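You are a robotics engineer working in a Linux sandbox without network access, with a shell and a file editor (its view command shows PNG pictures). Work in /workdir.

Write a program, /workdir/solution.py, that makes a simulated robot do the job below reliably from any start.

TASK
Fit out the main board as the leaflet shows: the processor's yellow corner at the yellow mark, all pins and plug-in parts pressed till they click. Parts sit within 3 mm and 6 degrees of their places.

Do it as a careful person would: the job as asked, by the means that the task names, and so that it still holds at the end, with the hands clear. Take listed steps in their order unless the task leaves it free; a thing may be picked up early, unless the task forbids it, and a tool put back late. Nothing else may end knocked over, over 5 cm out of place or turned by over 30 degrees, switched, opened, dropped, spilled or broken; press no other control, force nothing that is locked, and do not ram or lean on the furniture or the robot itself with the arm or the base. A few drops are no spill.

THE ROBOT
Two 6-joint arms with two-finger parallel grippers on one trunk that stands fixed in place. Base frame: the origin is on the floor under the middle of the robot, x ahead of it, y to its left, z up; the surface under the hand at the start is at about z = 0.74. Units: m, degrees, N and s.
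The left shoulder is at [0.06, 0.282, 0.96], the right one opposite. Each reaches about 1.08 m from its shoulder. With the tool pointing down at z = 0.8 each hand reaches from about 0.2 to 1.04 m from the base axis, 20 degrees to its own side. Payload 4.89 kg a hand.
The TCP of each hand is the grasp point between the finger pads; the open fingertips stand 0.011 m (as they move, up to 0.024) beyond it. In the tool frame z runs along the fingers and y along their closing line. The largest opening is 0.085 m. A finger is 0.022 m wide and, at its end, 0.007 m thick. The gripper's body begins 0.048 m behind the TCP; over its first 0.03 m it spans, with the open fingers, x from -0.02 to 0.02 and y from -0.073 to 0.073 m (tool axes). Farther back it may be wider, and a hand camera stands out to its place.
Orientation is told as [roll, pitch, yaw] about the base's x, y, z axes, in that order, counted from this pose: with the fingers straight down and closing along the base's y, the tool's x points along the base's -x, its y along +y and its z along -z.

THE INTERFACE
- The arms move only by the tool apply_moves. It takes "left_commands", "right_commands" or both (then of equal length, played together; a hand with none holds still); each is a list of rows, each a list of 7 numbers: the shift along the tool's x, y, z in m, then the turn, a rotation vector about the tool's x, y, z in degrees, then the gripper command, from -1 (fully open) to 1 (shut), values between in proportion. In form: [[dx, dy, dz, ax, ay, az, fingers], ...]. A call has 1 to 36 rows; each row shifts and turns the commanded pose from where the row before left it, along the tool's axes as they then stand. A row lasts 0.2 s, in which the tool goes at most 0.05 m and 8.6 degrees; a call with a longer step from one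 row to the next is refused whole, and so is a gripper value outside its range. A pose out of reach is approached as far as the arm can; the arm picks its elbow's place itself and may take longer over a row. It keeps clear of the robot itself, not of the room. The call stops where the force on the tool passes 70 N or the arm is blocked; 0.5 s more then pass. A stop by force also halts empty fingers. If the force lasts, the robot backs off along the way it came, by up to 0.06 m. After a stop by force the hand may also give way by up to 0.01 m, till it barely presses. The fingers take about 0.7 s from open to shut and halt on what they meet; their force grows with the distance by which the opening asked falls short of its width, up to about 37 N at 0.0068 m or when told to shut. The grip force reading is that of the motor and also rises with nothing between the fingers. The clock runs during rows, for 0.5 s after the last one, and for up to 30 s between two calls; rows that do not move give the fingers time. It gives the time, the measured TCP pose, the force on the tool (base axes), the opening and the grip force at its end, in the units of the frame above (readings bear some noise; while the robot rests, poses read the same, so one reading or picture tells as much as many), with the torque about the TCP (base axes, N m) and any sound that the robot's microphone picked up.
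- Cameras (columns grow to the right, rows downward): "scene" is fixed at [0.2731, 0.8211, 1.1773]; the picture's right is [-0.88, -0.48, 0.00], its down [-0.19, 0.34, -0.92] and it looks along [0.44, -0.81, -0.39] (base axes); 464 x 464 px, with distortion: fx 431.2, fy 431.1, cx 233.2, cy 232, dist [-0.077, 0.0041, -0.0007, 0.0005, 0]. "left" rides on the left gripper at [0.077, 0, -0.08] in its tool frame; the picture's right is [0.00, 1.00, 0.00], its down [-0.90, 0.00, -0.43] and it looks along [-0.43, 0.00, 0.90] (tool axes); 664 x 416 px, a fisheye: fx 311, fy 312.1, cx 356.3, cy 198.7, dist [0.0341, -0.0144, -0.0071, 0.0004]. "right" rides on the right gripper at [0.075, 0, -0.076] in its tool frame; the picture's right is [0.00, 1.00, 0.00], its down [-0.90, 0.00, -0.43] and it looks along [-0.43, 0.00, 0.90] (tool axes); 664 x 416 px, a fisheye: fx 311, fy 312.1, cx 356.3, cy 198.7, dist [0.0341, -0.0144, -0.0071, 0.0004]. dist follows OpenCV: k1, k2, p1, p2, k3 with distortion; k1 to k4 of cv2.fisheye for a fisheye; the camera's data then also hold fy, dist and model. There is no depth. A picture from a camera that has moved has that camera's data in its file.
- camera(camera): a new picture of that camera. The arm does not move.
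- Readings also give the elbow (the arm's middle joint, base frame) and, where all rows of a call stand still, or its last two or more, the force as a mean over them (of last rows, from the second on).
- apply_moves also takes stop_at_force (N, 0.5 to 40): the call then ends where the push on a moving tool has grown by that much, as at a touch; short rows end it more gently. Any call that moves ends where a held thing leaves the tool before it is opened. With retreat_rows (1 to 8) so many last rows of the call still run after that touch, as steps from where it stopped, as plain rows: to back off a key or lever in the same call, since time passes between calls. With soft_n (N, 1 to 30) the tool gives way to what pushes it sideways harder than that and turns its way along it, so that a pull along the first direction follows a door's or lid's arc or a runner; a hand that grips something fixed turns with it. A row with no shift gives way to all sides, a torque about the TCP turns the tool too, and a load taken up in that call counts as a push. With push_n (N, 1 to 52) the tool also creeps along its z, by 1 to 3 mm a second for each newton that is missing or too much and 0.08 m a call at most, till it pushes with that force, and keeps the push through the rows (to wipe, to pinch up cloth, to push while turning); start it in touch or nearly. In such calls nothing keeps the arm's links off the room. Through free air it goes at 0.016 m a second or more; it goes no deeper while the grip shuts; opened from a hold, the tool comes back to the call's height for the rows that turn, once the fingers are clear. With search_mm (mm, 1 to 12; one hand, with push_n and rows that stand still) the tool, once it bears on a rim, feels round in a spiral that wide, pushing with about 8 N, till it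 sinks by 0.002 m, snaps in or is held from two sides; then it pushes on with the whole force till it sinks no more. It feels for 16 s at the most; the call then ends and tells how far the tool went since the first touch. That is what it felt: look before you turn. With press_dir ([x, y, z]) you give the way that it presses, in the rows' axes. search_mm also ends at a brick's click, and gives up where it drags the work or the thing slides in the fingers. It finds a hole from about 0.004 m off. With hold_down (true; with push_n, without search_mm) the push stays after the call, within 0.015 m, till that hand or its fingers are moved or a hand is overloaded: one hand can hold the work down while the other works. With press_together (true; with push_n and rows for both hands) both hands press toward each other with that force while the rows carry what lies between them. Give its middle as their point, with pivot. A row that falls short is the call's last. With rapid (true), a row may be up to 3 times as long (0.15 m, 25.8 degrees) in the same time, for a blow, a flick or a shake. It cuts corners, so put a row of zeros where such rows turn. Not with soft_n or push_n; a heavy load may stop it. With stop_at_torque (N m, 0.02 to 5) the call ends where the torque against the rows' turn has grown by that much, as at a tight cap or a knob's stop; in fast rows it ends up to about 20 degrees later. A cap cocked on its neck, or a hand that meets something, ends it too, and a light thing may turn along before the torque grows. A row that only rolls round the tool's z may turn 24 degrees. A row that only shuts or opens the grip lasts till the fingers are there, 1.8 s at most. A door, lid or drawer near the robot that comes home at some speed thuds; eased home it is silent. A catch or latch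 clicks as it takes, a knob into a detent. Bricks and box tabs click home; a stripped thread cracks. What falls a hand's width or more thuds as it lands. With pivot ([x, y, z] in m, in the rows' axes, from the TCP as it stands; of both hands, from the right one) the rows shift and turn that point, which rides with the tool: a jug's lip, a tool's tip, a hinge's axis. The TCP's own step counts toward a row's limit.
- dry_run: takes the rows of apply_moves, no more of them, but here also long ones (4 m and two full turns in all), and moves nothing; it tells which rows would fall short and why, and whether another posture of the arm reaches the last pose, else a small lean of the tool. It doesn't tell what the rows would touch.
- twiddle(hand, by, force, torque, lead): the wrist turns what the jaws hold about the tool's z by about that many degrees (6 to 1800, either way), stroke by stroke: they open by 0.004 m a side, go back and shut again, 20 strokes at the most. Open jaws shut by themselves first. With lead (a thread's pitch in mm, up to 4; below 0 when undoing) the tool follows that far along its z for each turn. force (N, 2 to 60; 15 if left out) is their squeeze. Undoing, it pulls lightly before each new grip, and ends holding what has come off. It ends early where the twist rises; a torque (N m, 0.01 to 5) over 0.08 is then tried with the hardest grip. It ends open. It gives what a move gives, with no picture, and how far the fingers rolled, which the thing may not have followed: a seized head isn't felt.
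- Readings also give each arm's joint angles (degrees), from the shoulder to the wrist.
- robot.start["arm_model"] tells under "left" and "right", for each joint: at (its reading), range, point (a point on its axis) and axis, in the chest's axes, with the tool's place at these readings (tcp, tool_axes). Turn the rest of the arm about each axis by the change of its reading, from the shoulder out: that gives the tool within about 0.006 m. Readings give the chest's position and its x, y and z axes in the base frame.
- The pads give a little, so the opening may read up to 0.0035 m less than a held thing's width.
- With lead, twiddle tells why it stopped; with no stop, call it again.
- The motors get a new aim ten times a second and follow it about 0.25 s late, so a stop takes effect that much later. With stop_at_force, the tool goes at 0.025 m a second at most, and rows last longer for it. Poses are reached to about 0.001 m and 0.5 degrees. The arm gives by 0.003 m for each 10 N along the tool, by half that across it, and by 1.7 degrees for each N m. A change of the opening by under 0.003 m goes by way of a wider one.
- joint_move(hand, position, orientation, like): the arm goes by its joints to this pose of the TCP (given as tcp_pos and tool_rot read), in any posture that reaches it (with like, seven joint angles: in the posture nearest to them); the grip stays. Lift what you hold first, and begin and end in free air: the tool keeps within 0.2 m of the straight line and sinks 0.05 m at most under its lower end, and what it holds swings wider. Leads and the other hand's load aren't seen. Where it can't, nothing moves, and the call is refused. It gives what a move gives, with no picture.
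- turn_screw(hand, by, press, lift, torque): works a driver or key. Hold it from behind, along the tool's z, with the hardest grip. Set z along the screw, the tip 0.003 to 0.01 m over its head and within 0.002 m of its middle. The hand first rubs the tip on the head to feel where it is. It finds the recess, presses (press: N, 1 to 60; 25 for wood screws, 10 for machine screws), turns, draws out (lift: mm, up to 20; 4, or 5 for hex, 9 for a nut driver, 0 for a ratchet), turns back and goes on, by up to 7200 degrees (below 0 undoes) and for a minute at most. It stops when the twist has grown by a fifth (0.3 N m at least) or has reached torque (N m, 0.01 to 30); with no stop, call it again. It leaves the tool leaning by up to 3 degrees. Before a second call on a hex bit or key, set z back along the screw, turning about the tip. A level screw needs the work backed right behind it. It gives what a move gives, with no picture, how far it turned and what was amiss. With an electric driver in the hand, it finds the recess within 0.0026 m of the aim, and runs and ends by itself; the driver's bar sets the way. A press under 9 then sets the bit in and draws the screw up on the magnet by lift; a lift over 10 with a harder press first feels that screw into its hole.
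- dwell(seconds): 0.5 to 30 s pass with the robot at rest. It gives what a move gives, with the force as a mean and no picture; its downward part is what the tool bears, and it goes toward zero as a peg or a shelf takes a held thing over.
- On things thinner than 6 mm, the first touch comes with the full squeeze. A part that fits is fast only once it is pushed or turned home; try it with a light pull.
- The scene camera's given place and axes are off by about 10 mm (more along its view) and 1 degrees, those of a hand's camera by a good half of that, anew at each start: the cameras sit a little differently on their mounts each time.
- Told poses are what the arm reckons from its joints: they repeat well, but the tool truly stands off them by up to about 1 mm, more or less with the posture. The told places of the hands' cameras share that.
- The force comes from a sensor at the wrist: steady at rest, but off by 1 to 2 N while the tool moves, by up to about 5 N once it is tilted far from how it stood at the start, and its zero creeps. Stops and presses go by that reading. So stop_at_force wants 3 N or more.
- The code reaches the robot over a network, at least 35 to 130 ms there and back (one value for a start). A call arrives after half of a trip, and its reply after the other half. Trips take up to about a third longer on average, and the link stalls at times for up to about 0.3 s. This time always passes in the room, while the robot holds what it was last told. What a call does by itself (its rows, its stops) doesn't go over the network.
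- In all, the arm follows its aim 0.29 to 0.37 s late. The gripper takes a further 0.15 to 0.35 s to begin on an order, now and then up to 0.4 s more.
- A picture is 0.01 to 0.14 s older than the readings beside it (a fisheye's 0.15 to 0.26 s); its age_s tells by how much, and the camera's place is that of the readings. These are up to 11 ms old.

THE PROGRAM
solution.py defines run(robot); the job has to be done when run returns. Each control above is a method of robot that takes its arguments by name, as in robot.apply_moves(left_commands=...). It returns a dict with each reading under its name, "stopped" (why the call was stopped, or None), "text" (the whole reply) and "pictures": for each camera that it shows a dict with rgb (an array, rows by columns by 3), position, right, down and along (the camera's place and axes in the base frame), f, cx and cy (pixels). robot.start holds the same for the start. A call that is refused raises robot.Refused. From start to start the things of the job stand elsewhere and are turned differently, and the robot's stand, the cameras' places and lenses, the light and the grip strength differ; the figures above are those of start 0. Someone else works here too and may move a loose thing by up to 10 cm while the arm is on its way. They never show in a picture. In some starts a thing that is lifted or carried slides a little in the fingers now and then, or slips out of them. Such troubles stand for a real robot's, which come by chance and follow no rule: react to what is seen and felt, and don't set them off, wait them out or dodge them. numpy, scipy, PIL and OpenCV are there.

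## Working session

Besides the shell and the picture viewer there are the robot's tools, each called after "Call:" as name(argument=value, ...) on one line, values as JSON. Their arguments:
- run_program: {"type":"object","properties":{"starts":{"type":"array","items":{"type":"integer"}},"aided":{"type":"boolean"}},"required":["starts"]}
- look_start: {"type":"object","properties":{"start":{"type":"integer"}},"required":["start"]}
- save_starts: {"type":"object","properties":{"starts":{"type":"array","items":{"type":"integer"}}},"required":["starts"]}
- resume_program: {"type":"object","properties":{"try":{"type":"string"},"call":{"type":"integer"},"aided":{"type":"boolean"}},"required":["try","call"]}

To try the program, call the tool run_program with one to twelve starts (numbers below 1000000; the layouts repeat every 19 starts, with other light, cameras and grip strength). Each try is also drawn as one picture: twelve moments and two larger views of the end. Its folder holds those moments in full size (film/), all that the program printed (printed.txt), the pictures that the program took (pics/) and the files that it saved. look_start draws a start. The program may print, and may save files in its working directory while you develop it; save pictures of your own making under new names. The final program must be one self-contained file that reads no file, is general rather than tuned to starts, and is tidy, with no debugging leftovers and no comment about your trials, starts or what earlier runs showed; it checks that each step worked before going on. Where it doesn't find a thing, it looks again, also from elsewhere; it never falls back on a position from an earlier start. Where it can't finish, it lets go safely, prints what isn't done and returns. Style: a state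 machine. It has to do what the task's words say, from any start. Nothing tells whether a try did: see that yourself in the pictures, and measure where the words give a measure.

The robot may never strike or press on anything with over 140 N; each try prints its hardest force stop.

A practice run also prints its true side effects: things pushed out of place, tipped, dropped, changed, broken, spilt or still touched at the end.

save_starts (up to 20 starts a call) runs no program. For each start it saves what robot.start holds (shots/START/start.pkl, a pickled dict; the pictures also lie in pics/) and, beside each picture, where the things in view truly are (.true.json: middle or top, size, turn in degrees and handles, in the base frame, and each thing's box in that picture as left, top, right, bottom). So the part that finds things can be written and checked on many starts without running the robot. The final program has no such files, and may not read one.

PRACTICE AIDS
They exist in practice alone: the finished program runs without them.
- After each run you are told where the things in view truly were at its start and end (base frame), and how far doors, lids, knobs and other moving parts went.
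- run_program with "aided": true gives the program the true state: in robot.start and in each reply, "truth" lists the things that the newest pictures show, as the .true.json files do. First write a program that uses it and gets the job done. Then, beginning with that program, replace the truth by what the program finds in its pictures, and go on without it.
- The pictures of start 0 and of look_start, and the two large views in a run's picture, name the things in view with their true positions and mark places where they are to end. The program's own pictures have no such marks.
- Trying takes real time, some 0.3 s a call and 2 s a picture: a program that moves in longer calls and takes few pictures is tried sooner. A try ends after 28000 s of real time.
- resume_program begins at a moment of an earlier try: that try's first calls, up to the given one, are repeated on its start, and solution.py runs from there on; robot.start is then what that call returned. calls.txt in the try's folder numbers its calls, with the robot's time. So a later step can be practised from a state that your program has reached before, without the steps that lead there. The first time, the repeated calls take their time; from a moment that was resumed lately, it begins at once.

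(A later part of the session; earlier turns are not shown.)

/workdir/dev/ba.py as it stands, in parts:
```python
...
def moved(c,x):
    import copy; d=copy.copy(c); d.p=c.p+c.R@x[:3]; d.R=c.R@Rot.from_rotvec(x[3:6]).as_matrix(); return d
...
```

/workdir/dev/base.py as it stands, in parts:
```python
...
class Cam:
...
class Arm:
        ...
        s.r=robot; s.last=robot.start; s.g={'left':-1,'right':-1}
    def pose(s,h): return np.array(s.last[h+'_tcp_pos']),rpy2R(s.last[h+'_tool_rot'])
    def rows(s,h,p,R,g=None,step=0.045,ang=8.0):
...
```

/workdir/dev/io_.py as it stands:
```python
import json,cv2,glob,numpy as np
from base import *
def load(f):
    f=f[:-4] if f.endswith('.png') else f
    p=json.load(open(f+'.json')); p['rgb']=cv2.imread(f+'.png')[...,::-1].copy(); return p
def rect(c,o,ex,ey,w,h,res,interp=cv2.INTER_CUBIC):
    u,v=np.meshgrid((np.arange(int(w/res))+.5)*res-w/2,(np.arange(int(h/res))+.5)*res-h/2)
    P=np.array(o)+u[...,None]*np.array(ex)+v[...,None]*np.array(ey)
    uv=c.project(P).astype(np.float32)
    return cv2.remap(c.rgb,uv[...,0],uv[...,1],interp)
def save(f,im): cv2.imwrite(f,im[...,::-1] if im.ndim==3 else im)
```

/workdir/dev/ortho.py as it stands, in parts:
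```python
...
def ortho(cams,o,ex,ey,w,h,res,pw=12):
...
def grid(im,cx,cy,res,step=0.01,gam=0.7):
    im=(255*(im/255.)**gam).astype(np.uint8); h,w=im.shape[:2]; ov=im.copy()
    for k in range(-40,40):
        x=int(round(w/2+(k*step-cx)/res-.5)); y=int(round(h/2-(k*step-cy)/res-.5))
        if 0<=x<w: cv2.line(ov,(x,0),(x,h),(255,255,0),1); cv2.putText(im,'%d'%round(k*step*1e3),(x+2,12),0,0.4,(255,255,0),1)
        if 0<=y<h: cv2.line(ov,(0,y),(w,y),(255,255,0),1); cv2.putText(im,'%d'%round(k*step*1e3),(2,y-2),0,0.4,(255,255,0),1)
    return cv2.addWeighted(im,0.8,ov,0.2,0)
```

View /workdir/v/m.png

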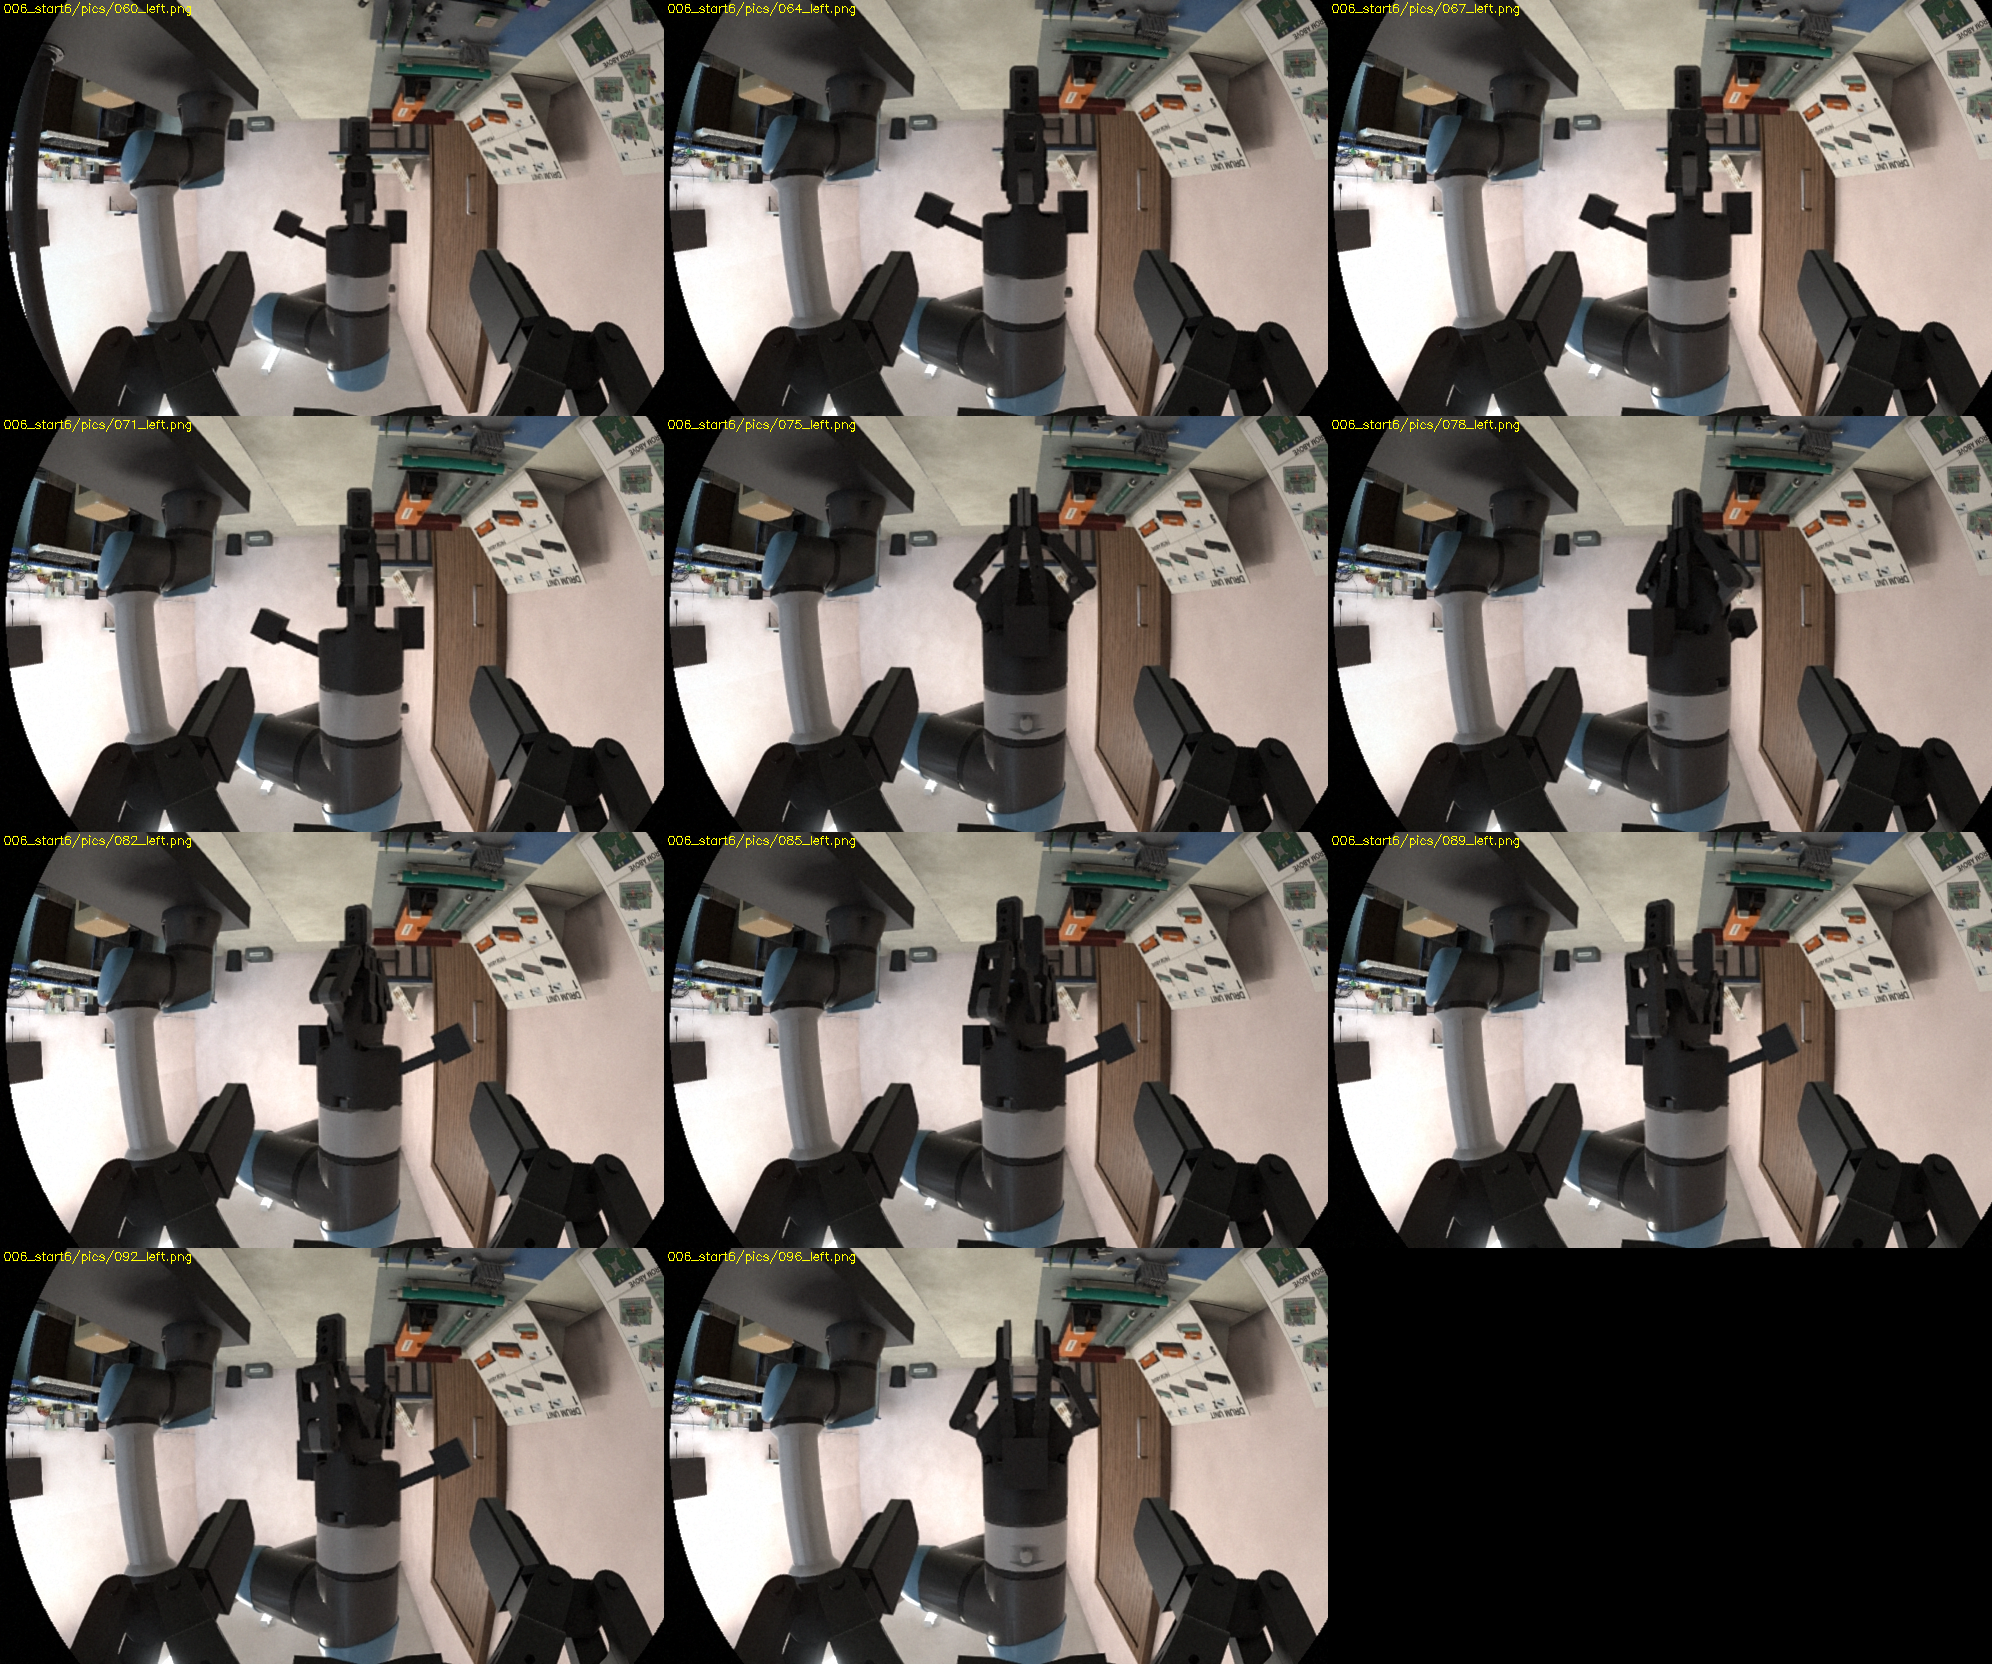

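```bash
cd /workdir; python3 -c "
import sys; sys.path.insert(0,'dev')
from ortho import *
L=pickle.load(open('runs/005_start6/log.pkl','rb'))
print(len(L)); ims=[]
for i in (24,26,28,29):
    im=L[i]['pictures']['right']['rgb'][200:416,170:550]; ims.append(cv2.resize((255*(im/255.)**0.55).astype(np.uint8),None,fx=2.5,fy=2.5,interpolation=cv2.INTER_CUBIC))
save('v/m.png',np.vstack([np.hstack(ims[:2]),np.hstack(ims[2:])]))
L=pickle.load(open('runs/006_start6/log.pkl','rb'))
ims=[]
for i in (3,4,10):
    p=L[i]['pictures']['left']; c=Cam(p); st=L[i]['st']
    import ba
    c=ba.moved(c,np.r_[-.0019,.0036,.0025,np.radians([-.01,-.08,.27])])
    o=np.array(st['right_tcp_pos'])+[0,0.0,0.06]
    im=ortho([c],o,[-1,0,0],[0,0,1],0.24,0.2,0.0004,0) if 0 else rect(c,o,[-1,0,0],[0,0,-1],0.24,0.2,0.0004)
    ims.append(grid(im,0,0.06,0.0004,0.02,0.55))
save('v/m2.png',np.hstack(ims))
"
```

```text
62
```

View /workdir/v/m.png

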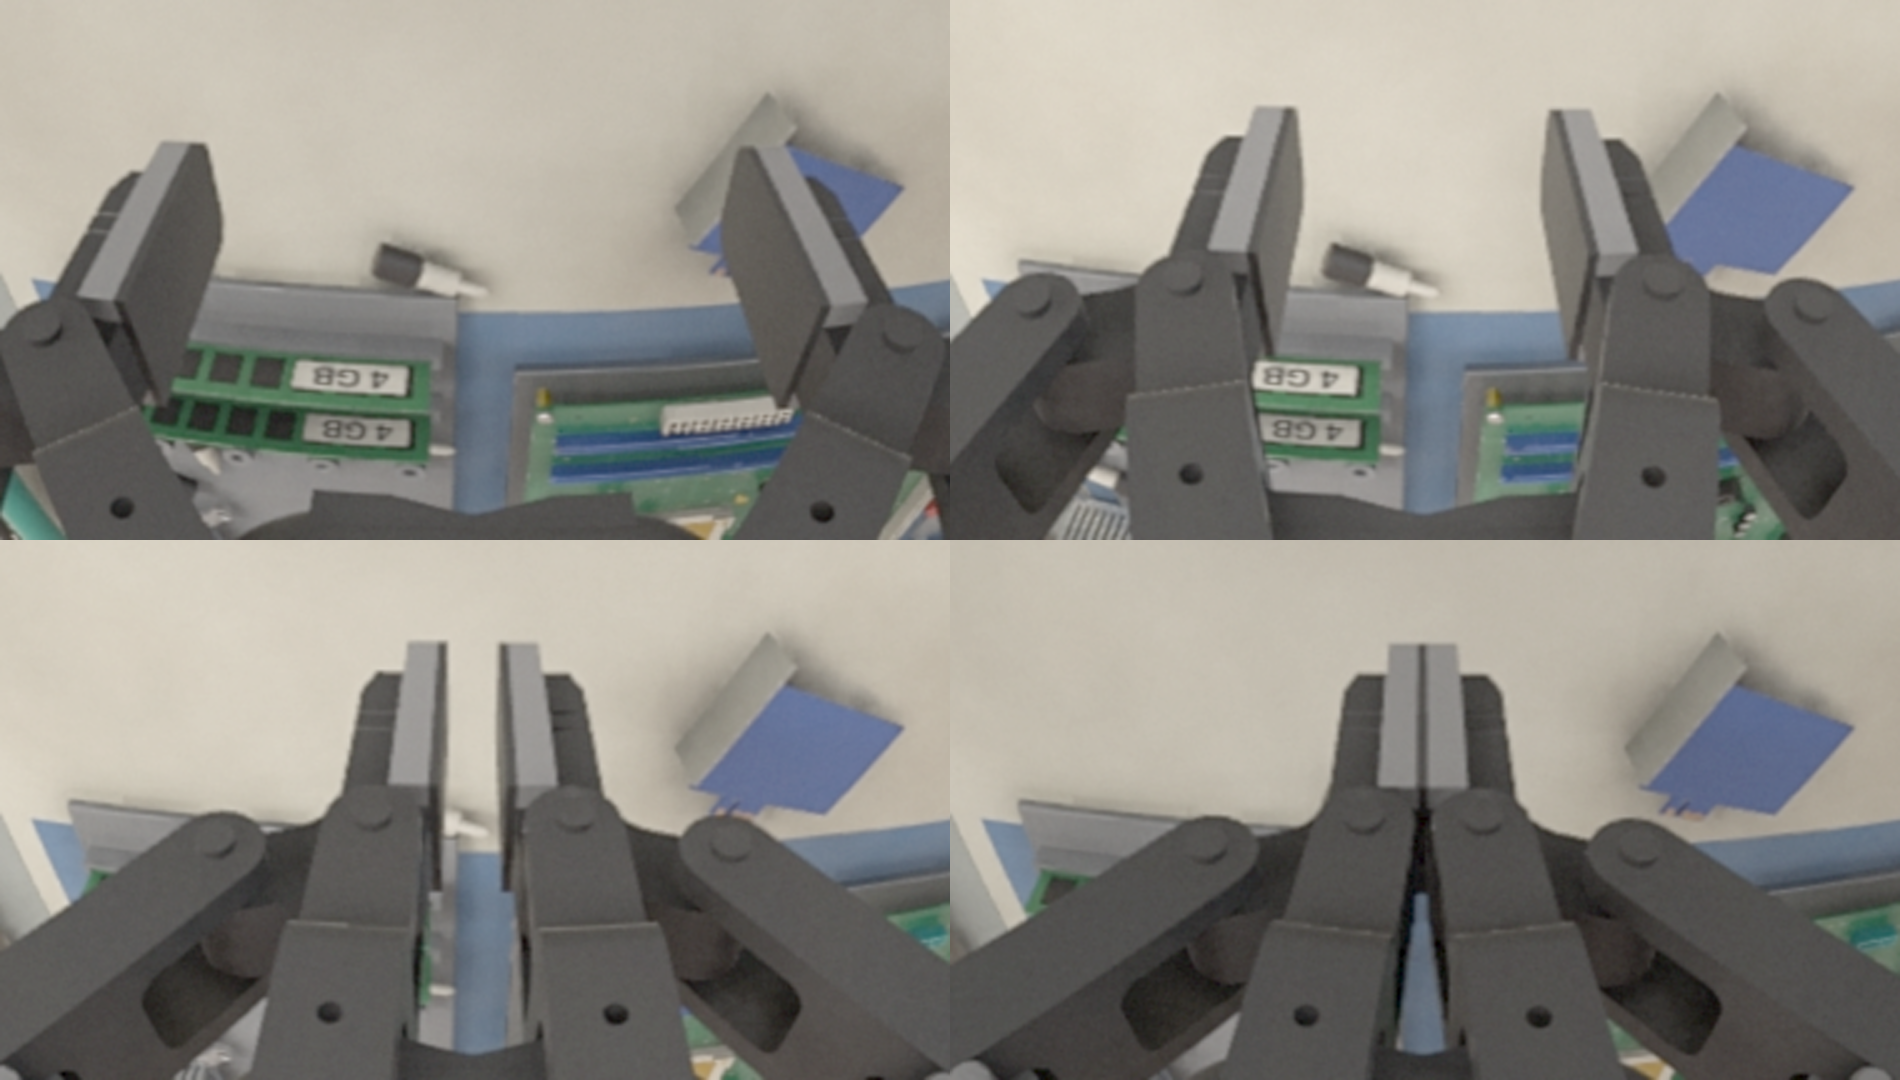

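View /workdir/v/m2.png

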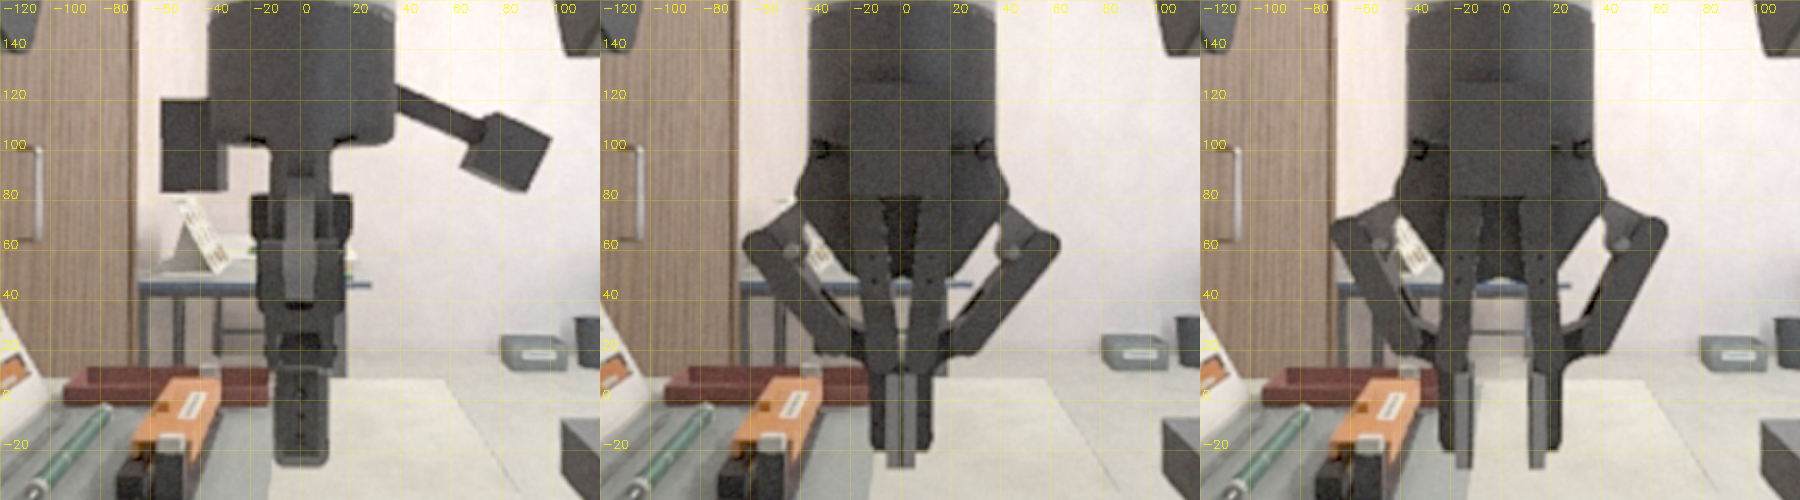

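```bash
mkdir -p /workdir/src && cd /workdir/src && cat > a_geometry.py <<'EOF'
"""Fits out the main board as the leaflet shows.

Lengths are in metres, except in the descriptions of shapes, which are in millimetres.
A pose is a 4 x 4 matrix.
"""
import copy
import functools
import itertools
import re

import cv2
import numpy as np
from scipy.spatial.transform import Rotation

MM = 0.001
TABLE_Z = 0.74
X, Y, Z = np.eye(3)


# ---------------------------------------------------------------- poses

def unit(v):
    v = np.asarray(v, float)
    return v / (np.linalg.norm(v, axis=-1, keepdims=True) + 1e-12)


def pose(place=(0, 0, 0), axes=np.eye(3)):
    T = np.eye(4)
    T[:3, :3], T[:3, 3] = axes, place
    return T


def shift(x=0.0, y=0.0, z=0.0):
    """A pure shift, given in millimetres."""
    return pose(np.array([x, y, z]) * MM)


def turn(axis, degrees):
    return pose(axes=Rotation.from_rotvec(unit(axis) * np.radians(degrees)).as_matrix())


def frame(place, z, y):
    """The pose with this z axis whose y axis is as near to y as can be."""
    z = unit(z)
    x = unit(np.cross(y, z))
    return pose(place, np.column_stack([x, np.cross(z, x), z]))


def inverse(T):
    return pose(-T[:3, :3].T @ T[:3, 3], T[:3, :3].T)


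def apply(T, points):
    return np.asarray(points) @ T[:3, :3].T + T[:3, 3]


def twisted(T, twist, centre):
    """T shifted by twist[:3] and turned by the rotation vector twist[3:] about centre."""
    R = Rotation.from_rotvec(twist[3:]).as_matrix()
    return pose(R @ (T[:3, 3] - centre) + centre + twist[:3], R @ T[:3, :3])


def rotation_vector(R):
    return Rotation.from_matrix(R[:3, :3]).as_rotvec()


def angle_between(A, B):
    return np.degrees(np.arccos(np.clip((np.sum(A[:3, :3] * B[:3, :3]) - 1) / 2, -1, 1)))


def distance_between(A, B):
    return np.linalg.norm(A[:3, 3] - B[:3, 3])


def blend(A, B, share):
    twist = np.r_[B[:3, 3] - A[:3, 3], rotation_vector(B @ inverse(A))]
    return twisted(A, twist * share, A[:3, 3])


def lifted(T, height):
    return pose(height * Z) @ T


def heading(v):
    return np.degrees(np.arctan2(v[1], v[0]))


DOWN = turn(Y, 180)


# ---------------------------------------------------------------- shapes

PRISM_AXES = {"z": np.eye(3), "x": np.eye(3)[:, [1, 2, 0]], "y": np.eye(3)[:, [0, 2, 1]]}
MOST_SIDES = 12


class Solid:
    """A convex prism: an outline in the two other coordinates, drawn out along one axis."""

    def __init__(self, outline, span, colour, axis="z", radius=0.0, sharp=True):
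        outline = np.asarray(outline, float) * MM
        following = np.roll(outline, -1, 0)
        if np.sum(outline[:, 0] * following[:, 1] - outline[:, 1] * following[:, 0]) < 0:
            outline = outline[::-1]
        self.outline, self.span = outline, np.sort(np.array(span, float)) * MM
        self.colour, self.radius, self.sharp = colour, radius * MM, sharp
        self.place = pose(axes=PRISM_AXES[axis])

    def moved(self, T):
        other = copy.copy(self)
        other.place = T @ self.place
        return other

    def sides(self):
        start = self.outline
        run = np.roll(start, -1, 0) - start
        return start, run, unit(np.column_stack([run[:, 1], -run[:, 0], np.zeros(len(run))]))

    def corners(self):
        return apply(self.place, np.vstack([np.column_stack([self.outline, np.full(len(self.outline), z)])
                                            for z in self.span]))

    def planes(self):
        """Rows (normal, offset): a point is inside where normal . point <= offset for all."""
        start, _, out = self.sides()
        normals = np.vstack([Z, -Z, out]) @ self.place[:3, :3].T
        offsets = np.r_[self.span[1], -self.span[0], np.sum(out[:, :2] * start, 1)] + normals @ self.place[:3, 3]
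        return np.column_stack([normals, offsets])[np.minimum(np.arange(MOST_SIDES + 2), len(offsets) - 1)]

    def rim(self, step):
        """Points round the outline, with the directions along it and out of it."""
        if self.radius:
            count = max(8, int(2 * np.pi * self.radius / step))
            a = np.arange(count) * 2 * np.pi / count
            out = np.column_stack([np.cos(a), np.sin(a), 0 * a])
            return np.r_[self.outline.mean(0), 0] + out * self.radius, np.cross(Z, out), out
        start, run, out = self.sides()
        counts = np.maximum(1, np.round(np.linalg.norm(run, axis=1) / step)).astype(int)
        side = np.repeat(np.arange(len(run)), counts)
        share = np.concatenate([(np.arange(n) + 0.5) / n for n in counts])
        points = np.column_stack([start[side] + run[side] * share[:, None], 0 * share])
        return points, np.cross(Z, out[side]), out[side]

    def levels(self, step):
        count = int(round(np.ptp(self.span) / step))
        return self.span[0] + (np.arange(count) + 0.5) / max(count, 1) * np.ptp(self.span)

    def edges(self, step):
        """Rows (point, direction, normal of one face, normal of the other) along the sharp edges."""
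        points, along, out = self.rim(step)
        rows = [np.stack([points + z * Z, along, out, 0 * out + cap], 1) for z, cap in zip(self.span, (-Z, Z))]
        if not self.radius:
            start, _, out = self.sides()
            corner = np.column_stack([start, np.zeros(len(start))])
            rows += [np.stack([corner + z * Z, 0 * out + Z, out, np.roll(out, 1, 0)], 1) for z in self.levels(step)]
        rows = np.concatenate(rows) @ self.place[:3, :3].T
        rows[:, 0] += self.place[:3, 3]
        return rows

    def contour(self, eye, step):
        """Points and directions along the two lines that bound a cylinder as seen from eye."""
        middle = self.outline.mean(0)
        towards = apply(inverse(self.place), eye)[:2] - middle
        spread = np.arccos(min(1.0, self.radius / (np.linalg.norm(towards) + 1e-9)))
        angles = np.arctan2(towards[1], towards[0]) + np.array([-spread, spread])
        points = np.array([np.r_[middle + self.radius * np.array([np.cos(a), np.sin(a)]), z]
                           for a in angles for z in self.levels(step)]).reshape(-1, 3)
        return apply(self.place, points), np.tile(self.place[:3, 2], (len(points), 1))

    def skin(self, step):
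        """Points spread over the surface, and their normals."""
        rim, _, out = self.rim(step)
        heights = self.levels(step)
        points, normals = [rim + z * Z for z in heights], [out] * len(heights)
        low, size = self.outline.min(0), np.ptp(self.outline, axis=0)
        counts = np.maximum(1, np.round(size / step)).astype(int)
        grid = low + (np.indices(counts).reshape(2, -1).T + 0.5) / counts * size
        start, _, side = self.sides()
        grid = grid[np.all(grid @ side[:, :2].T <= np.sum(side[:, :2] * start, 1), axis=1)]
        for z, cap in zip(self.span, (-Z, Z)):
            points.append(np.column_stack([grid, np.full(len(grid), z)]))
            normals.append(np.tile(cap, (len(grid), 1)))
        return apply(self.place, np.vstack(points)), np.vstack(normals) @ self.place[:3, :3].T


def block(x, y, z, colour, sharp=True):
    """A box from its three ranges; a single number stands for a width centred on zero."""
    x, y, z = [(-r / 2, r / 2) if np.isscalar(r) else r for r in (x, y, z)]
    return Solid([(x[0], y[0]), (x[1], y[0]), (x[1], y[1]), (x[0], y[1])], z, colour, sharp=sharp)


def rod(centre, diameter, span, colour, axis="z", sharp=True):
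    a = np.arange(MOST_SIDES) * 2 * np.pi / MOST_SIDES
    outline = np.array(centre) + np.column_stack([np.cos(a), np.sin(a)]) * diameter / 2
    return Solid(outline, span, colour, axis, diameter / 2, sharp)


def link(a, b, radius, span, colour, axis="z", sharp=False):
    """A flat bar with rounded ends about the points a and b."""
    angles = np.radians(heading(np.subtract(b, a)) + np.linspace(-90, 90, 5))
    arc = np.column_stack([np.cos(angles), np.sin(angles)]) * radius
    return Solid(np.vstack([b + arc, a - arc]), span, colour, axis, sharp=sharp)


def placed(solids, x=0.0, y=0.0, z=0.0, yaw=0.0):
    return [s.moved(shift(x, y, z) @ turn(Z, yaw)) for s in solids]


class Shape:
    """A union of convex solids that can be drawn, matched to pictures and kept clear of."""

    def __init__(self, solids, step=2.0):
        self.solids, self.step = solids, step * MM
        self.planes = np.array([s.planes() for s in solids])
        corners = [s.corners() for s in solids]
        self.corners = np.vstack(corners)
        self.middles = np.array([c.mean(0) for c in corners])
        self.radii = np.array([np.linalg.norm(c - m, axis=1).max() for c, m in zip(corners, self.middles)])
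        self.middle = (self.corners.min(0) + self.corners.max(0)) / 2
        self.radius = np.linalg.norm(self.corners - self.middle, axis=1).max()
        self.colours = np.array([PALETTE[s.colour] for s in solids], float)

    @functools.cached_property
    def edges(self):
        rows = np.concatenate([s.edges(self.step) for s in self.solids if s.sharp] + [np.zeros((0, 4, 3))])
        return rows[self.clearance(rows[:, 0]) > -0.1 * MM]

    @functools.cached_property
    def skin(self):
        """Points on the outside, their normals and the solids that they belong to."""
        samples = [s.skin(self.step * 1.25) for s in self.solids]
        points, normals = [np.vstack(column) for column in zip(*samples)]
        owner = np.repeat(np.arange(len(samples)), [len(p) for p, _ in samples])
        outside = self.clearance(points + normals * 0.2 * MM) > 0
        return points[outside], normals[outside], owner[outside]

    @functools.cached_property
    def cloud(self):
        """Points that fence the shape in."""
        points = np.vstack([self.corners, self.skin[0]] + [s.edges(self.step * 1.25)[:, 0] for s in self.solids])
        return points[np.unique(np.round(points / self.step), axis=0, return_index=True)[1]]

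    def clearance(self, points, reach=0.02):
        """How far each point is outside, up to reach; below zero it is inside."""
        result = np.full(len(points), reach)
        for planes, middle, radius in zip(self.planes, self.middles, self.radii):
            near = np.nonzero(np.sum((points - middle) ** 2, 1) < (radius + reach) ** 2)[0]
            if len(near):
                result[near] = np.minimum(result[near], (points[near] @ planes[:, :3].T - planes[:, 3]).max(1))
        return result

    def cast(self, eye, rays):
        """For each ray from eye: how far it goes, the solid that it hits (or -1) and the normal there."""
        to_middle = self.middles - eye
        ahead = rays @ to_middle.T
        ray, solid = np.nonzero(np.sum(to_middle ** 2, 1) - np.maximum(ahead, 0) ** 2 < self.radii ** 2)
        gap = (self.planes[..., 3] - self.planes[..., :3] @ eye)[solid]
        rate = np.einsum("pfk,pk->pf", self.planes[solid, :, :3], rays[ray])
        crossing = gap / np.where(np.abs(rate) < 1e-9, 1e-9, rate)
        entering = np.where(rate <= -1e-9, crossing, -np.inf)
        enter, leave = entering.max(1), np.where(rate > -1e-9, crossing, np.inf).min(1)
        hits = np.nonzero((enter < leave) & (enter > 0))[0]
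        hits = hits[np.argsort(-enter[hits])]
        depth, owner, normal = np.full(len(rays), np.inf), np.full(len(rays), -1), np.zeros((len(rays), 3))
        depth[ray[hits]], owner[ray[hits]] = enter[hits], solid[hits]
        normal[ray[hits]] = self.planes[solid[hits], entering[hits].argmax(1), :3]
        return depth, owner, normal

    def outline_from(self, eye):
        """Points and directions along all edges that face eye."""
        point, along, one, other = self.edges.transpose(1, 0, 2)
        facing = (np.sum((eye - point) * one, 1) > 0) | (np.sum((eye - point) * other, 1) > 0)
        rows = [(point[facing], along[facing])] + [s.contour(eye, self.step) for s in self.solids if s.radius and s.sharp]
        return [np.vstack(column) for column in zip(*rows)]
EOF
cat > b_things.py <<'EOF'


# ---------------------------------------------------------------- what the things look like

PALETTE = {
    "black": (40, 38, 40), "dark": (12, 12, 12), "white": (205, 200, 195), "silver": (150, 145, 145),
    "grey": (105, 108, 118), "frame": (70, 70, 76), "green": (45, 100, 65), "blue": (50, 70, 145),
    "gold": (165, 120, 35), "yellow": (205, 170, 45), "red": (170, 50, 50), "orange": (190, 105, 40),
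    "teal": (45, 130, 130), "purple": (105, 55, 145), "pad": (85, 86, 92), "rubber": (45, 42, 42),
}
PAINT = 0.05


def finger_reach(opening):
    """How far the fingertips stand beyond the TCP."""
    return (np.sqrt(57.5 ** 2 - (opening / MM / 2 - 5.7) ** 2) - 33.0) * MM


@functools.lru_cache(maxsize=64)
def hand_shape(opening):
    """The gripper with its camera and wrist, in the tool frame."""
    half, tip = opening / MM / 2, finger_reach(opening) / MM
    root, knuckle = np.array([13.2, -77.5]), np.array([half + 7.5, tip - 44.5])
    swing = np.radians(heading(knuckle - root) - 49.94 - 6.7)
    crank = np.array([30.6, -83.5])
    crank_end, heel = crank + 31.7 * np.array([np.cos(swing), np.sin(swing)]), knuckle + (18, -6.5)

    def pad(near, far, colour):
        outline = [(-11, tip - 37.5), (11, tip - 37.5), (11, tip - 2.6), (10.3, tip - 0.7), (8.4, tip),
                   (-8.4, tip), (-10.3, tip - 0.7), (-11, tip - 2.6)]
        return Solid(outline, (half + near, half + far), colour, "y")

    finger = [pad(0, 1.25, "rubber"), pad(1.25, 7.5, "pad"),
              block(15, (half + 7.5, half + 13.8), (tip - 45, tip - 6.3), "black", False),
              link(root, knuckle, 6.5, (-17.7, 17.7), "black", "x"),
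              link(root, root + (knuckle - root) * 0.58, 6.8, (-19.7, 19.7), "black", "x"),
              link(crank_end, heel, 6.5, (-13.7, 13.7), "black", "x"),
              link(knuckle, heel, 6.5, (-7.5, 7.5), "black", "x"),
              link(crank, crank_end, 8.5, (-7, 7), "black", "x")]
    palm = [(-19, -48), (19, -48), (43, -80), (38, -102), (-38, -102), (-43, -80)]
    body = [Solid(palm, (-14.7, 14.7), "black", "x", sharp=False),
            rod((0, 0), 80, (-290, -101), "black", sharp=False),
            block((-57, -29), 42, (-122, -82), "black", False)]
    return Shape(finger + placed(finger, yaw=180) + body)


def socket(length, width, top, colour, hole):
    return [block(length, width, (0, top), colour), block(*hole, (top, top + PAINT), "dark", False)]


def board_shape():
    """The bare board; z counts from the top of its sheet."""
    solids = [block(244, 206, (-19.6, -12), "frame", False), block(228, 190, (-1.6, 0), "green")]
    solids += [rod((x, y), 5.8, (0, 2), "silver") for x in (-109, 109) for y in (-90, 90)]
    capacitors = [(11 + 9.4 * i, 68) for i in range(6)] + [(81, 2 + 9 * i) for i in range(5)] \
        + [(-26, 10 + 10 * i) for i in range(3)]
    for centre in capacitors:
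        solids += [rod(centre, 6, (0, 7), "black", sharp=False), rod(centre, 5.4, (7, 7 + PAINT), "silver")]
    for x, length, top, colour in ((-23, 16, 18, "silver"), (9, 31, 13, "blue"), (41, 15, 16, "silver"),
                                   (65, 17, 14, "silver"), (90, 14, 13, "purple")):
        solids += placed([block(length, 18, (0, top), colour)], x, 88)
    solids += placed([block(52, 9, (0, 9), "white")], 37, -90)
    solids += placed([block(45, 45, (0, 4), "white"), block(32, 32, (4, 4 + PAINT), "gold")], 35, 20)
    solids += [rod((35 + x, 20 + y), 12, (0, 8), "black") for x in (-37.5, 37.5) for y in (-37.5, 37.5)]
    solids += placed([block(18.2, 54.2, (0, 4), "black")], 100, 22)
    solids += placed([block(32.2, 32.2, (0, 4), "black")], -57, -17.5)
    solids += placed(socket(16, 9.6, 6, "white", (10, 4.5)), -27, 58)
    solids += placed(socket(18.6, 11, 6, "red", (13, 6)), -60.5, -52)
    solids += placed(socket(25, 8, 8, "black", (20, 3)), -99, -20)
    solids += placed(socket(14.4, 8, 7, "silver", (9, 3)), -99, -47)
    solids += placed(socket(20, 7.6, 6, "orange", (14, 2.5)), -97, -79)
    solids += placed(socket(21, 7.6, 6, "teal", (15, 2.5)), -58.7, -79)
    for y in (-50, -74):
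        solids += placed(socket(138.5, 7, 6, "blue", (133, 2)), 35, y)
    solids += placed(socket(87, 8, 8, "white", (82, 2)), -102, 38, yaw=90)
    solids += placed(socket(26, 7, 8, "black", (21, 2)), -64, 66, yaw=90)
    return Shape(solids, 3.0)
EOF
cat > c_vision.py <<'EOF'


# ---------------------------------------------------------------- pictures

OPPONENT = np.array([[0.2, 0.2, 0.2], [0.8, -0.8, 0.0], [0.4, 0.4, -0.8]], np.float32)


class Lens:
    """A hand's fisheye camera: its intrinsics and its pose in the tool frame."""

    def __init__(self, picture, tool):
        self.focus = np.array([picture["f"], picture["fy"]])
        self.centre = np.array([picture["cx"], picture["cy"]])
        self.bend = np.r_[np.array(picture["dist"])[::-1], 1.0]
        self.size = np.array(picture["rgb"].shape[1::-1])
        self.told = inverse(tool) @ told_place(picture)
        self.mount = self.told.copy()
        self.balance = np.ones(3)

    def pixels(self, points):
        radius = np.hypot(points[..., 0], points[..., 1]) + 1e-12
        angle = np.arctan2(radius, points[..., 2])
        scale = angle * np.polyval(self.bend, angle ** 2) / radius
        return points[..., :2] * scale[..., None] * self.focus + self.centre

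    def rays(self, pixels):
        flat = (pixels - self.centre) / self.focus
        bent = angle = np.hypot(flat[..., 0], flat[..., 1]) + 1e-12
        for _ in range(5):
            angle = bent / np.polyval(self.bend, np.minimum(angle, 1.4) ** 2)
        return np.concatenate([flat * (np.sin(angle) / bent)[..., None], np.cos(angle)[..., None]], -1)

    def shows(self, pixels, margin=3):
        return np.all((pixels > margin) & (pixels < self.size - 1 - margin), -1) \
            & (np.linalg.norm((pixels - self.centre) / self.focus, axis=-1) < 1.06)


def told_place(picture):
    return frame(picture["position"], picture["along"], picture["down"])


def sample(image, pixels):
    rows = pixels.reshape(-1, 2).astype(np.float32)
    padded = np.resize(rows, (-(-max(len(rows), 1) // 1024), 1024, 2))
    values = cv2.remap(image, padded, None, cv2.INTER_LINEAR, borderMode=cv2.BORDER_REPLICATE)
    return values.reshape((-1,) + image.shape[2:])[:len(rows)].reshape(pixels.shape[:-1] + image.shape[2:])


class View:
    """A picture with the pose and the opening of the hand that took it."""

    def __init__(self, picture, lens, opening):
        self.rgb, self.lens, self.opening = picture["rgb"], lens, opening
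        self.tool = told_place(picture) @ inverse(lens.told)
        self.others = []

    @property
    def place(self):
        return self.tool @ self.lens.mount

    @property
    def eye(self):
        return self.place[:3, 3]

    @property
    def hands(self):
        return [(hand_shape(self.opening), self.tool)] + self.others

    def pixels(self, points):
        return self.lens.pixels(apply(inverse(self.place), points))

    def rays(self, pixels):
        return self.lens.rays(pixels) @ self.place[:3, :3].T

    def opponent(self):
        smooth = cv2.GaussianBlur(self.rgb.astype(np.float32), (0, 0), 0.6)
        return cv2.transform(smooth, (OPPONENT * self.lens.balance).astype(np.float32))


def trace(scene, eye, rays):
    """What the rays meet in a list of (shape, pose): depth, index in the list (or -1), colour and normal."""
    depth, which = np.full(len(rays), np.inf), np.full(len(rays), -1)
    colour, normal = np.full((len(rays), 3), 125.0), np.zeros((len(rays), 3))
    for index, (shape, T) in enumerate(scene):
        reach, owner, facing = shape.cast(apply(inverse(T), eye), rays @ T[:3, :3])
        nearer = reach < depth
        depth[nearer], which[nearer] = reach[nearer], index
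        colour[nearer], normal[nearer] = shape.colours[owner[nearer]], facing[nearer] @ T[:3, :3].T
    return depth, which, colour, normal


class Edges:
    """The visible edges of a shape in one view, each point with the steps in colour found across it."""

    def __init__(self, view, shape, T, around, reach):
        eye = view.eye
        points, along = shape.outline_from(apply(inverse(T), eye))
        points, along = apply(T, points), along @ T[:3, :3].T
        pixels = view.pixels(points)
        run = view.pixels(points + along * 1e-4) - pixels
        distance = np.linalg.norm(points - eye, axis=1)
        extent = np.linalg.norm(run, axis=1) * 1e4
        keep = view.lens.shows(pixels) & (extent * distance > 0.3 * view.lens.focus[0])
        points, pixels, distance, extent = points[keep], pixels[keep], distance[keep], extent[keep]
        across = unit(run[keep])[:, ::-1] * (1, -1)

        offsets = np.array([-1.6, -0.45, 0.45, 1.6])[:, None, None]
        found = trace([(shape, T)] + list(around), eye, view.rays(pixels + offsets * across).reshape(-1, 3))
        depth, which, colour, normal = [a.reshape((4, len(points)) + a.shape[1:]) for a in found]
        own = (which == 0) & (np.abs(depth - distance) < 0.02 * distance)
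        hidden = np.any(depth < distance * 0.97, 0) | np.any((which > 0) & (depth < distance - 0.5 * MM), 0)
        contrast = (colour[2] - colour[1]) @ OPPONENT.T
        strong = np.linalg.norm(contrast, axis=1) > 28
        crease = np.sum(normal[1] * normal[2], 1) < 0.7
        plain = np.all(colour[0] == colour[1], 1) & np.all(colour[3] == colour[2], 1)
        keep = (own[1] | own[2]) & ~hidden & (strong | crease)
        inner = own[1] & own[2] & np.all(colour[1] == colour[2], 1)
        weight = np.where(inner, 0.3, 1.0) * np.where(plain, 1.0, 0.3) * np.minimum(1, extent * shape.step / 3)

        self.view = view
        self.points = apply(inverse(T), points[keep])
        self.pixels, self.across, self.weight = pixels[keep], across[keep], weight[keep]
        self.find_steps(unit(contrast[keep]), strong[keep], reach)

    def find_steps(self, contrast, strong, reach):
        offsets = np.arange(-reach - 1, reach + 1.01, 0.5)
        line = self.pixels[:, None] + offsets[:, None] * self.across[:, None]
        side = self.across[:, None, ::-1] * (1, -1)
        image = self.view.opponent()
        profile = (sample(image, line - side) + sample(image, line) + sample(image, line + side)) / 3
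        slope = profile[:, 2:] - profile[:, :-2]
        size, signed = np.linalg.norm(slope, axis=2), np.einsum("nkc,nc->nk", slope, contrast)
        size = np.where(strong[:, None], np.where(signed > 0, np.sqrt(size * np.abs(signed)), 0), size)
        before, here, after = size[:, :-2], size[:, 1:-1], size[:, 2:]
        peak = (here > before) & (here >= after)
        exact = offsets[2:-2] + 0.25 * (after - before) / np.maximum(2 * here - before - after, 1e-6)
        best = np.argsort(-here * peak, axis=1)[:, :4]
        height = np.take_along_axis(here * peak, best, 1)
        self.steps = np.clip(np.take_along_axis(exact, best, 1), -reach - 1, reach + 1)
        self.trust = height ** 2 / (height ** 2 + 4.0 ** 2 + (0.4 * height[:, :1]) ** 2)

    def pull(self, T, spread):
        """For the shape at T: its points, how each moves in the picture, its miss in pixels, and its match."""
        points = apply(T, self.points)
        nudged = self.view.pixels(points + np.vstack([np.zeros(3), np.eye(3) * 1e-5])[:, None])
        slope = np.sum((nudged[1:] - nudged[0]) * self.across, -1).T / 1e-5
        miss = self.steps - np.sum((nudged[0] - self.pixels) * self.across, 1)[:, None]
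        match = self.trust * np.exp(-0.5 * (miss / spread) ** 2)
        return points, slope, np.sum(miss * match ** 2, 1) / (np.sum(match ** 2, 1) + 1e-12), match.max(1)

    def equations(self, T, spread, centre):
        """Normal equations for a twist of the shape about centre."""
        points, slope, miss, match = self.pull(T, spread)
        rows = np.hstack([slope, np.cross(points - centre, slope)])
        weighted = rows * (self.weight * match / (match + 0.3) / spread ** 2)[:, None]
        return weighted.T @ rows, weighted.T @ miss

    def score(self, T):
        return np.array([np.sum(self.weight * self.pull(T, 0.9)[3]), np.sum(self.weight)])


def spreads(reach):
    return np.geomspace(max(reach / 2, 0.9), max(reach / 6, 0.6), 5)


def fit(shape, T, views, slack, around=(), reaches=(6, 3, 2), centre=None, axes=np.eye(3), carried=None):
    """Moves the shape from T till its edges lie on those in the views; gives the pose and a score up to 1.

    slack holds how far it may be off, in mm along and in degrees about the three axes.
    """
    start = T
    centre = apply(T, shape.middle) if centre is None else centre
    basis = np.kron(np.eye(2), axes) * np.r_[np.array(slack[:3]) * MM, np.radians(slack[3:])]
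    moved = np.zeros(6)
    for reach in reaches:
        edges = [Edges(v, shape, T, list(around) + v.hands, reach) for v in views]
        for spread in spreads(reach):
            terms = [e.equations(T, spread, centre + basis[:3] @ moved) for e in edges]
            matrix, vector = [0.3 * sum(column) for column in zip(*terms)]
            moved += np.linalg.solve(basis.T @ matrix @ basis + np.eye(6), basis.T @ vector - moved)
            T = twisted(start, basis @ moved, centre)
    matched, total = sum(e.score(T) for e in edges)
    return T, matched / (total + 5)
EOF
cat > /workdir/dev/lib.py <<'EOF'
import glob,os,pickle,sys,json,time
os.environ.setdefault('OPENBLAS_NUM_THREADS','1')
for _f in sorted(glob.glob('/workdir/src/[a-y]_*.py')): exec(compile(open(_f).read(),_f,'exec'))
np.set_printoptions(precision=2,suppress=True,linewidth=170)
def toolpose(st,h): return pose(st[h+'_tcp_pos'],Rotation.from_euler('xyz',st[h+'_tool_rot'],degrees=True).as_matrix()@DOWN[:3,:3])
def mklens(start,h):
    if isinstance(start,int): start=pickle.load(open(f'/workdir/shots/{start}/start.pkl','rb'))
    return Lens(start['pictures'][h],toolpose(start,h))
def save(f,im): cv2.imwrite('/workdir/v/'+f,im[...,::-1] if im.ndim==3 else im)
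def tile(ims,cols):
    h=max(i.shape[0] for i in ims); w=max(i.shape[1] for i in ims); M=np.zeros(((len(ims)+cols-1)//cols*h,cols*w,3),np.uint8)
    for k,i in enumerate(ims): M[k//cols*h:k//cols*h+i.shape[0],k%cols*w:k%cols*w+i.shape[1]]=i
    return M
def draw(view,items,centre=None,half=None,size=480,gam=0.7,around=(),box=None,text=''):
    if box is None:
        c=view.pixels(np.array(centre)); r=half/np.linalg.norm(centre-view.eye)*view.lens.focus[0]; box=(c[0]-r,c[1]-r,c[0]+r,c[1]+r)
    s=size/(box[2]-box[0]); H=int((box[3]-box[1])*s)
    im=cv2.warpAffine(view.rgb,np.array([[s,0,-s*box[0]],[0,s,-s*box[1]]]),(size,H),flags=cv2.INTER_CUBIC)
    im=(255*(im/255.)**gam).astype(np.uint8)
    for shape,T in items:
        ar=[a for a in list(around)+view.hands if a[0] is not shape]
        e=Edges(view,shape,T,ar,2); m=e.pull(T,0.9)[3]
        for p,a,w,k in zip(e.pixels,e.across,e.weight,m):
            t=np.array([a[1],-a[0]])*min(0.8,4/s); q=[tuple(np.round(((p+d)-box[:2])*s*16).astype(int)) for d in (-t,t)]
            cv2.line(im,q[0],q[1],(0,255,0) if k>0.4 else (255,0,255),1,cv2.LINE_AA,4)
    cv2.putText(im,text,(3,14),0,0.5,(255,255,0),1)
    return im
def show6(T): return np.r_[T[:3,3]*1e3,np.degrees(rotation_vector(T))]
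def logviews(run,start):
    L=pickle.load(open(f'/workdir/runs/{run}/log.pkl','rb')); lens={h:mklens(start,h) for h in('left','right')}; V=[]
    for r in L:
        (h,p),=r['pictures'].items(); v=View(p,lens[h],r['st'][h+'_opening']); v.hand=h; v.st=r['st']; V.append(v)
    return V,lens
EOF
cd /workdir; cat > /tmp/t.py <<'EOF'
exec(open('/workdir/dev/lib.py').read())
V,lens=logviews('005_start6',6)
he={'right':[-0.21,-0.36,-8.24,0.26,-0.34,-0.44],'left':[-1.9,3.62,2.48,-0.01,-0.08,0.27]}
for h in lens: lens[h].mount=lens[h].told@pose(np.array(he[h][:3])*MM,Rotation.from_rotvec(np.radians(he[h][3:])).as_matrix())
ims=[]
for i in (24,26,28,29,55,57):
    v=V[i]; ims.append(draw(v,v.hands,box=(200,220,520,416),size=960,gam=0.55))
save('m.png',tile(ims,2))
B=board_shape(); T=pose([0.62,0.04,0.7596])@turn(Z,-90)
t=time.time(); T,s=fit(B,T,V[:24],(3,3,3,1,1,1)); print(show6(T),s,time.time()-t)
save('m2.png',tile([draw(V[i],[(B,T)],box=(60,0,660,416),size=990) for i in (0,5,7,14)],2))
EOF
python3 /tmp/t.py
```

```text
[620.17  39.83 759.98   0.26   0.23 -90.  ] 0.4701358855982563 1.7429547309875488
```

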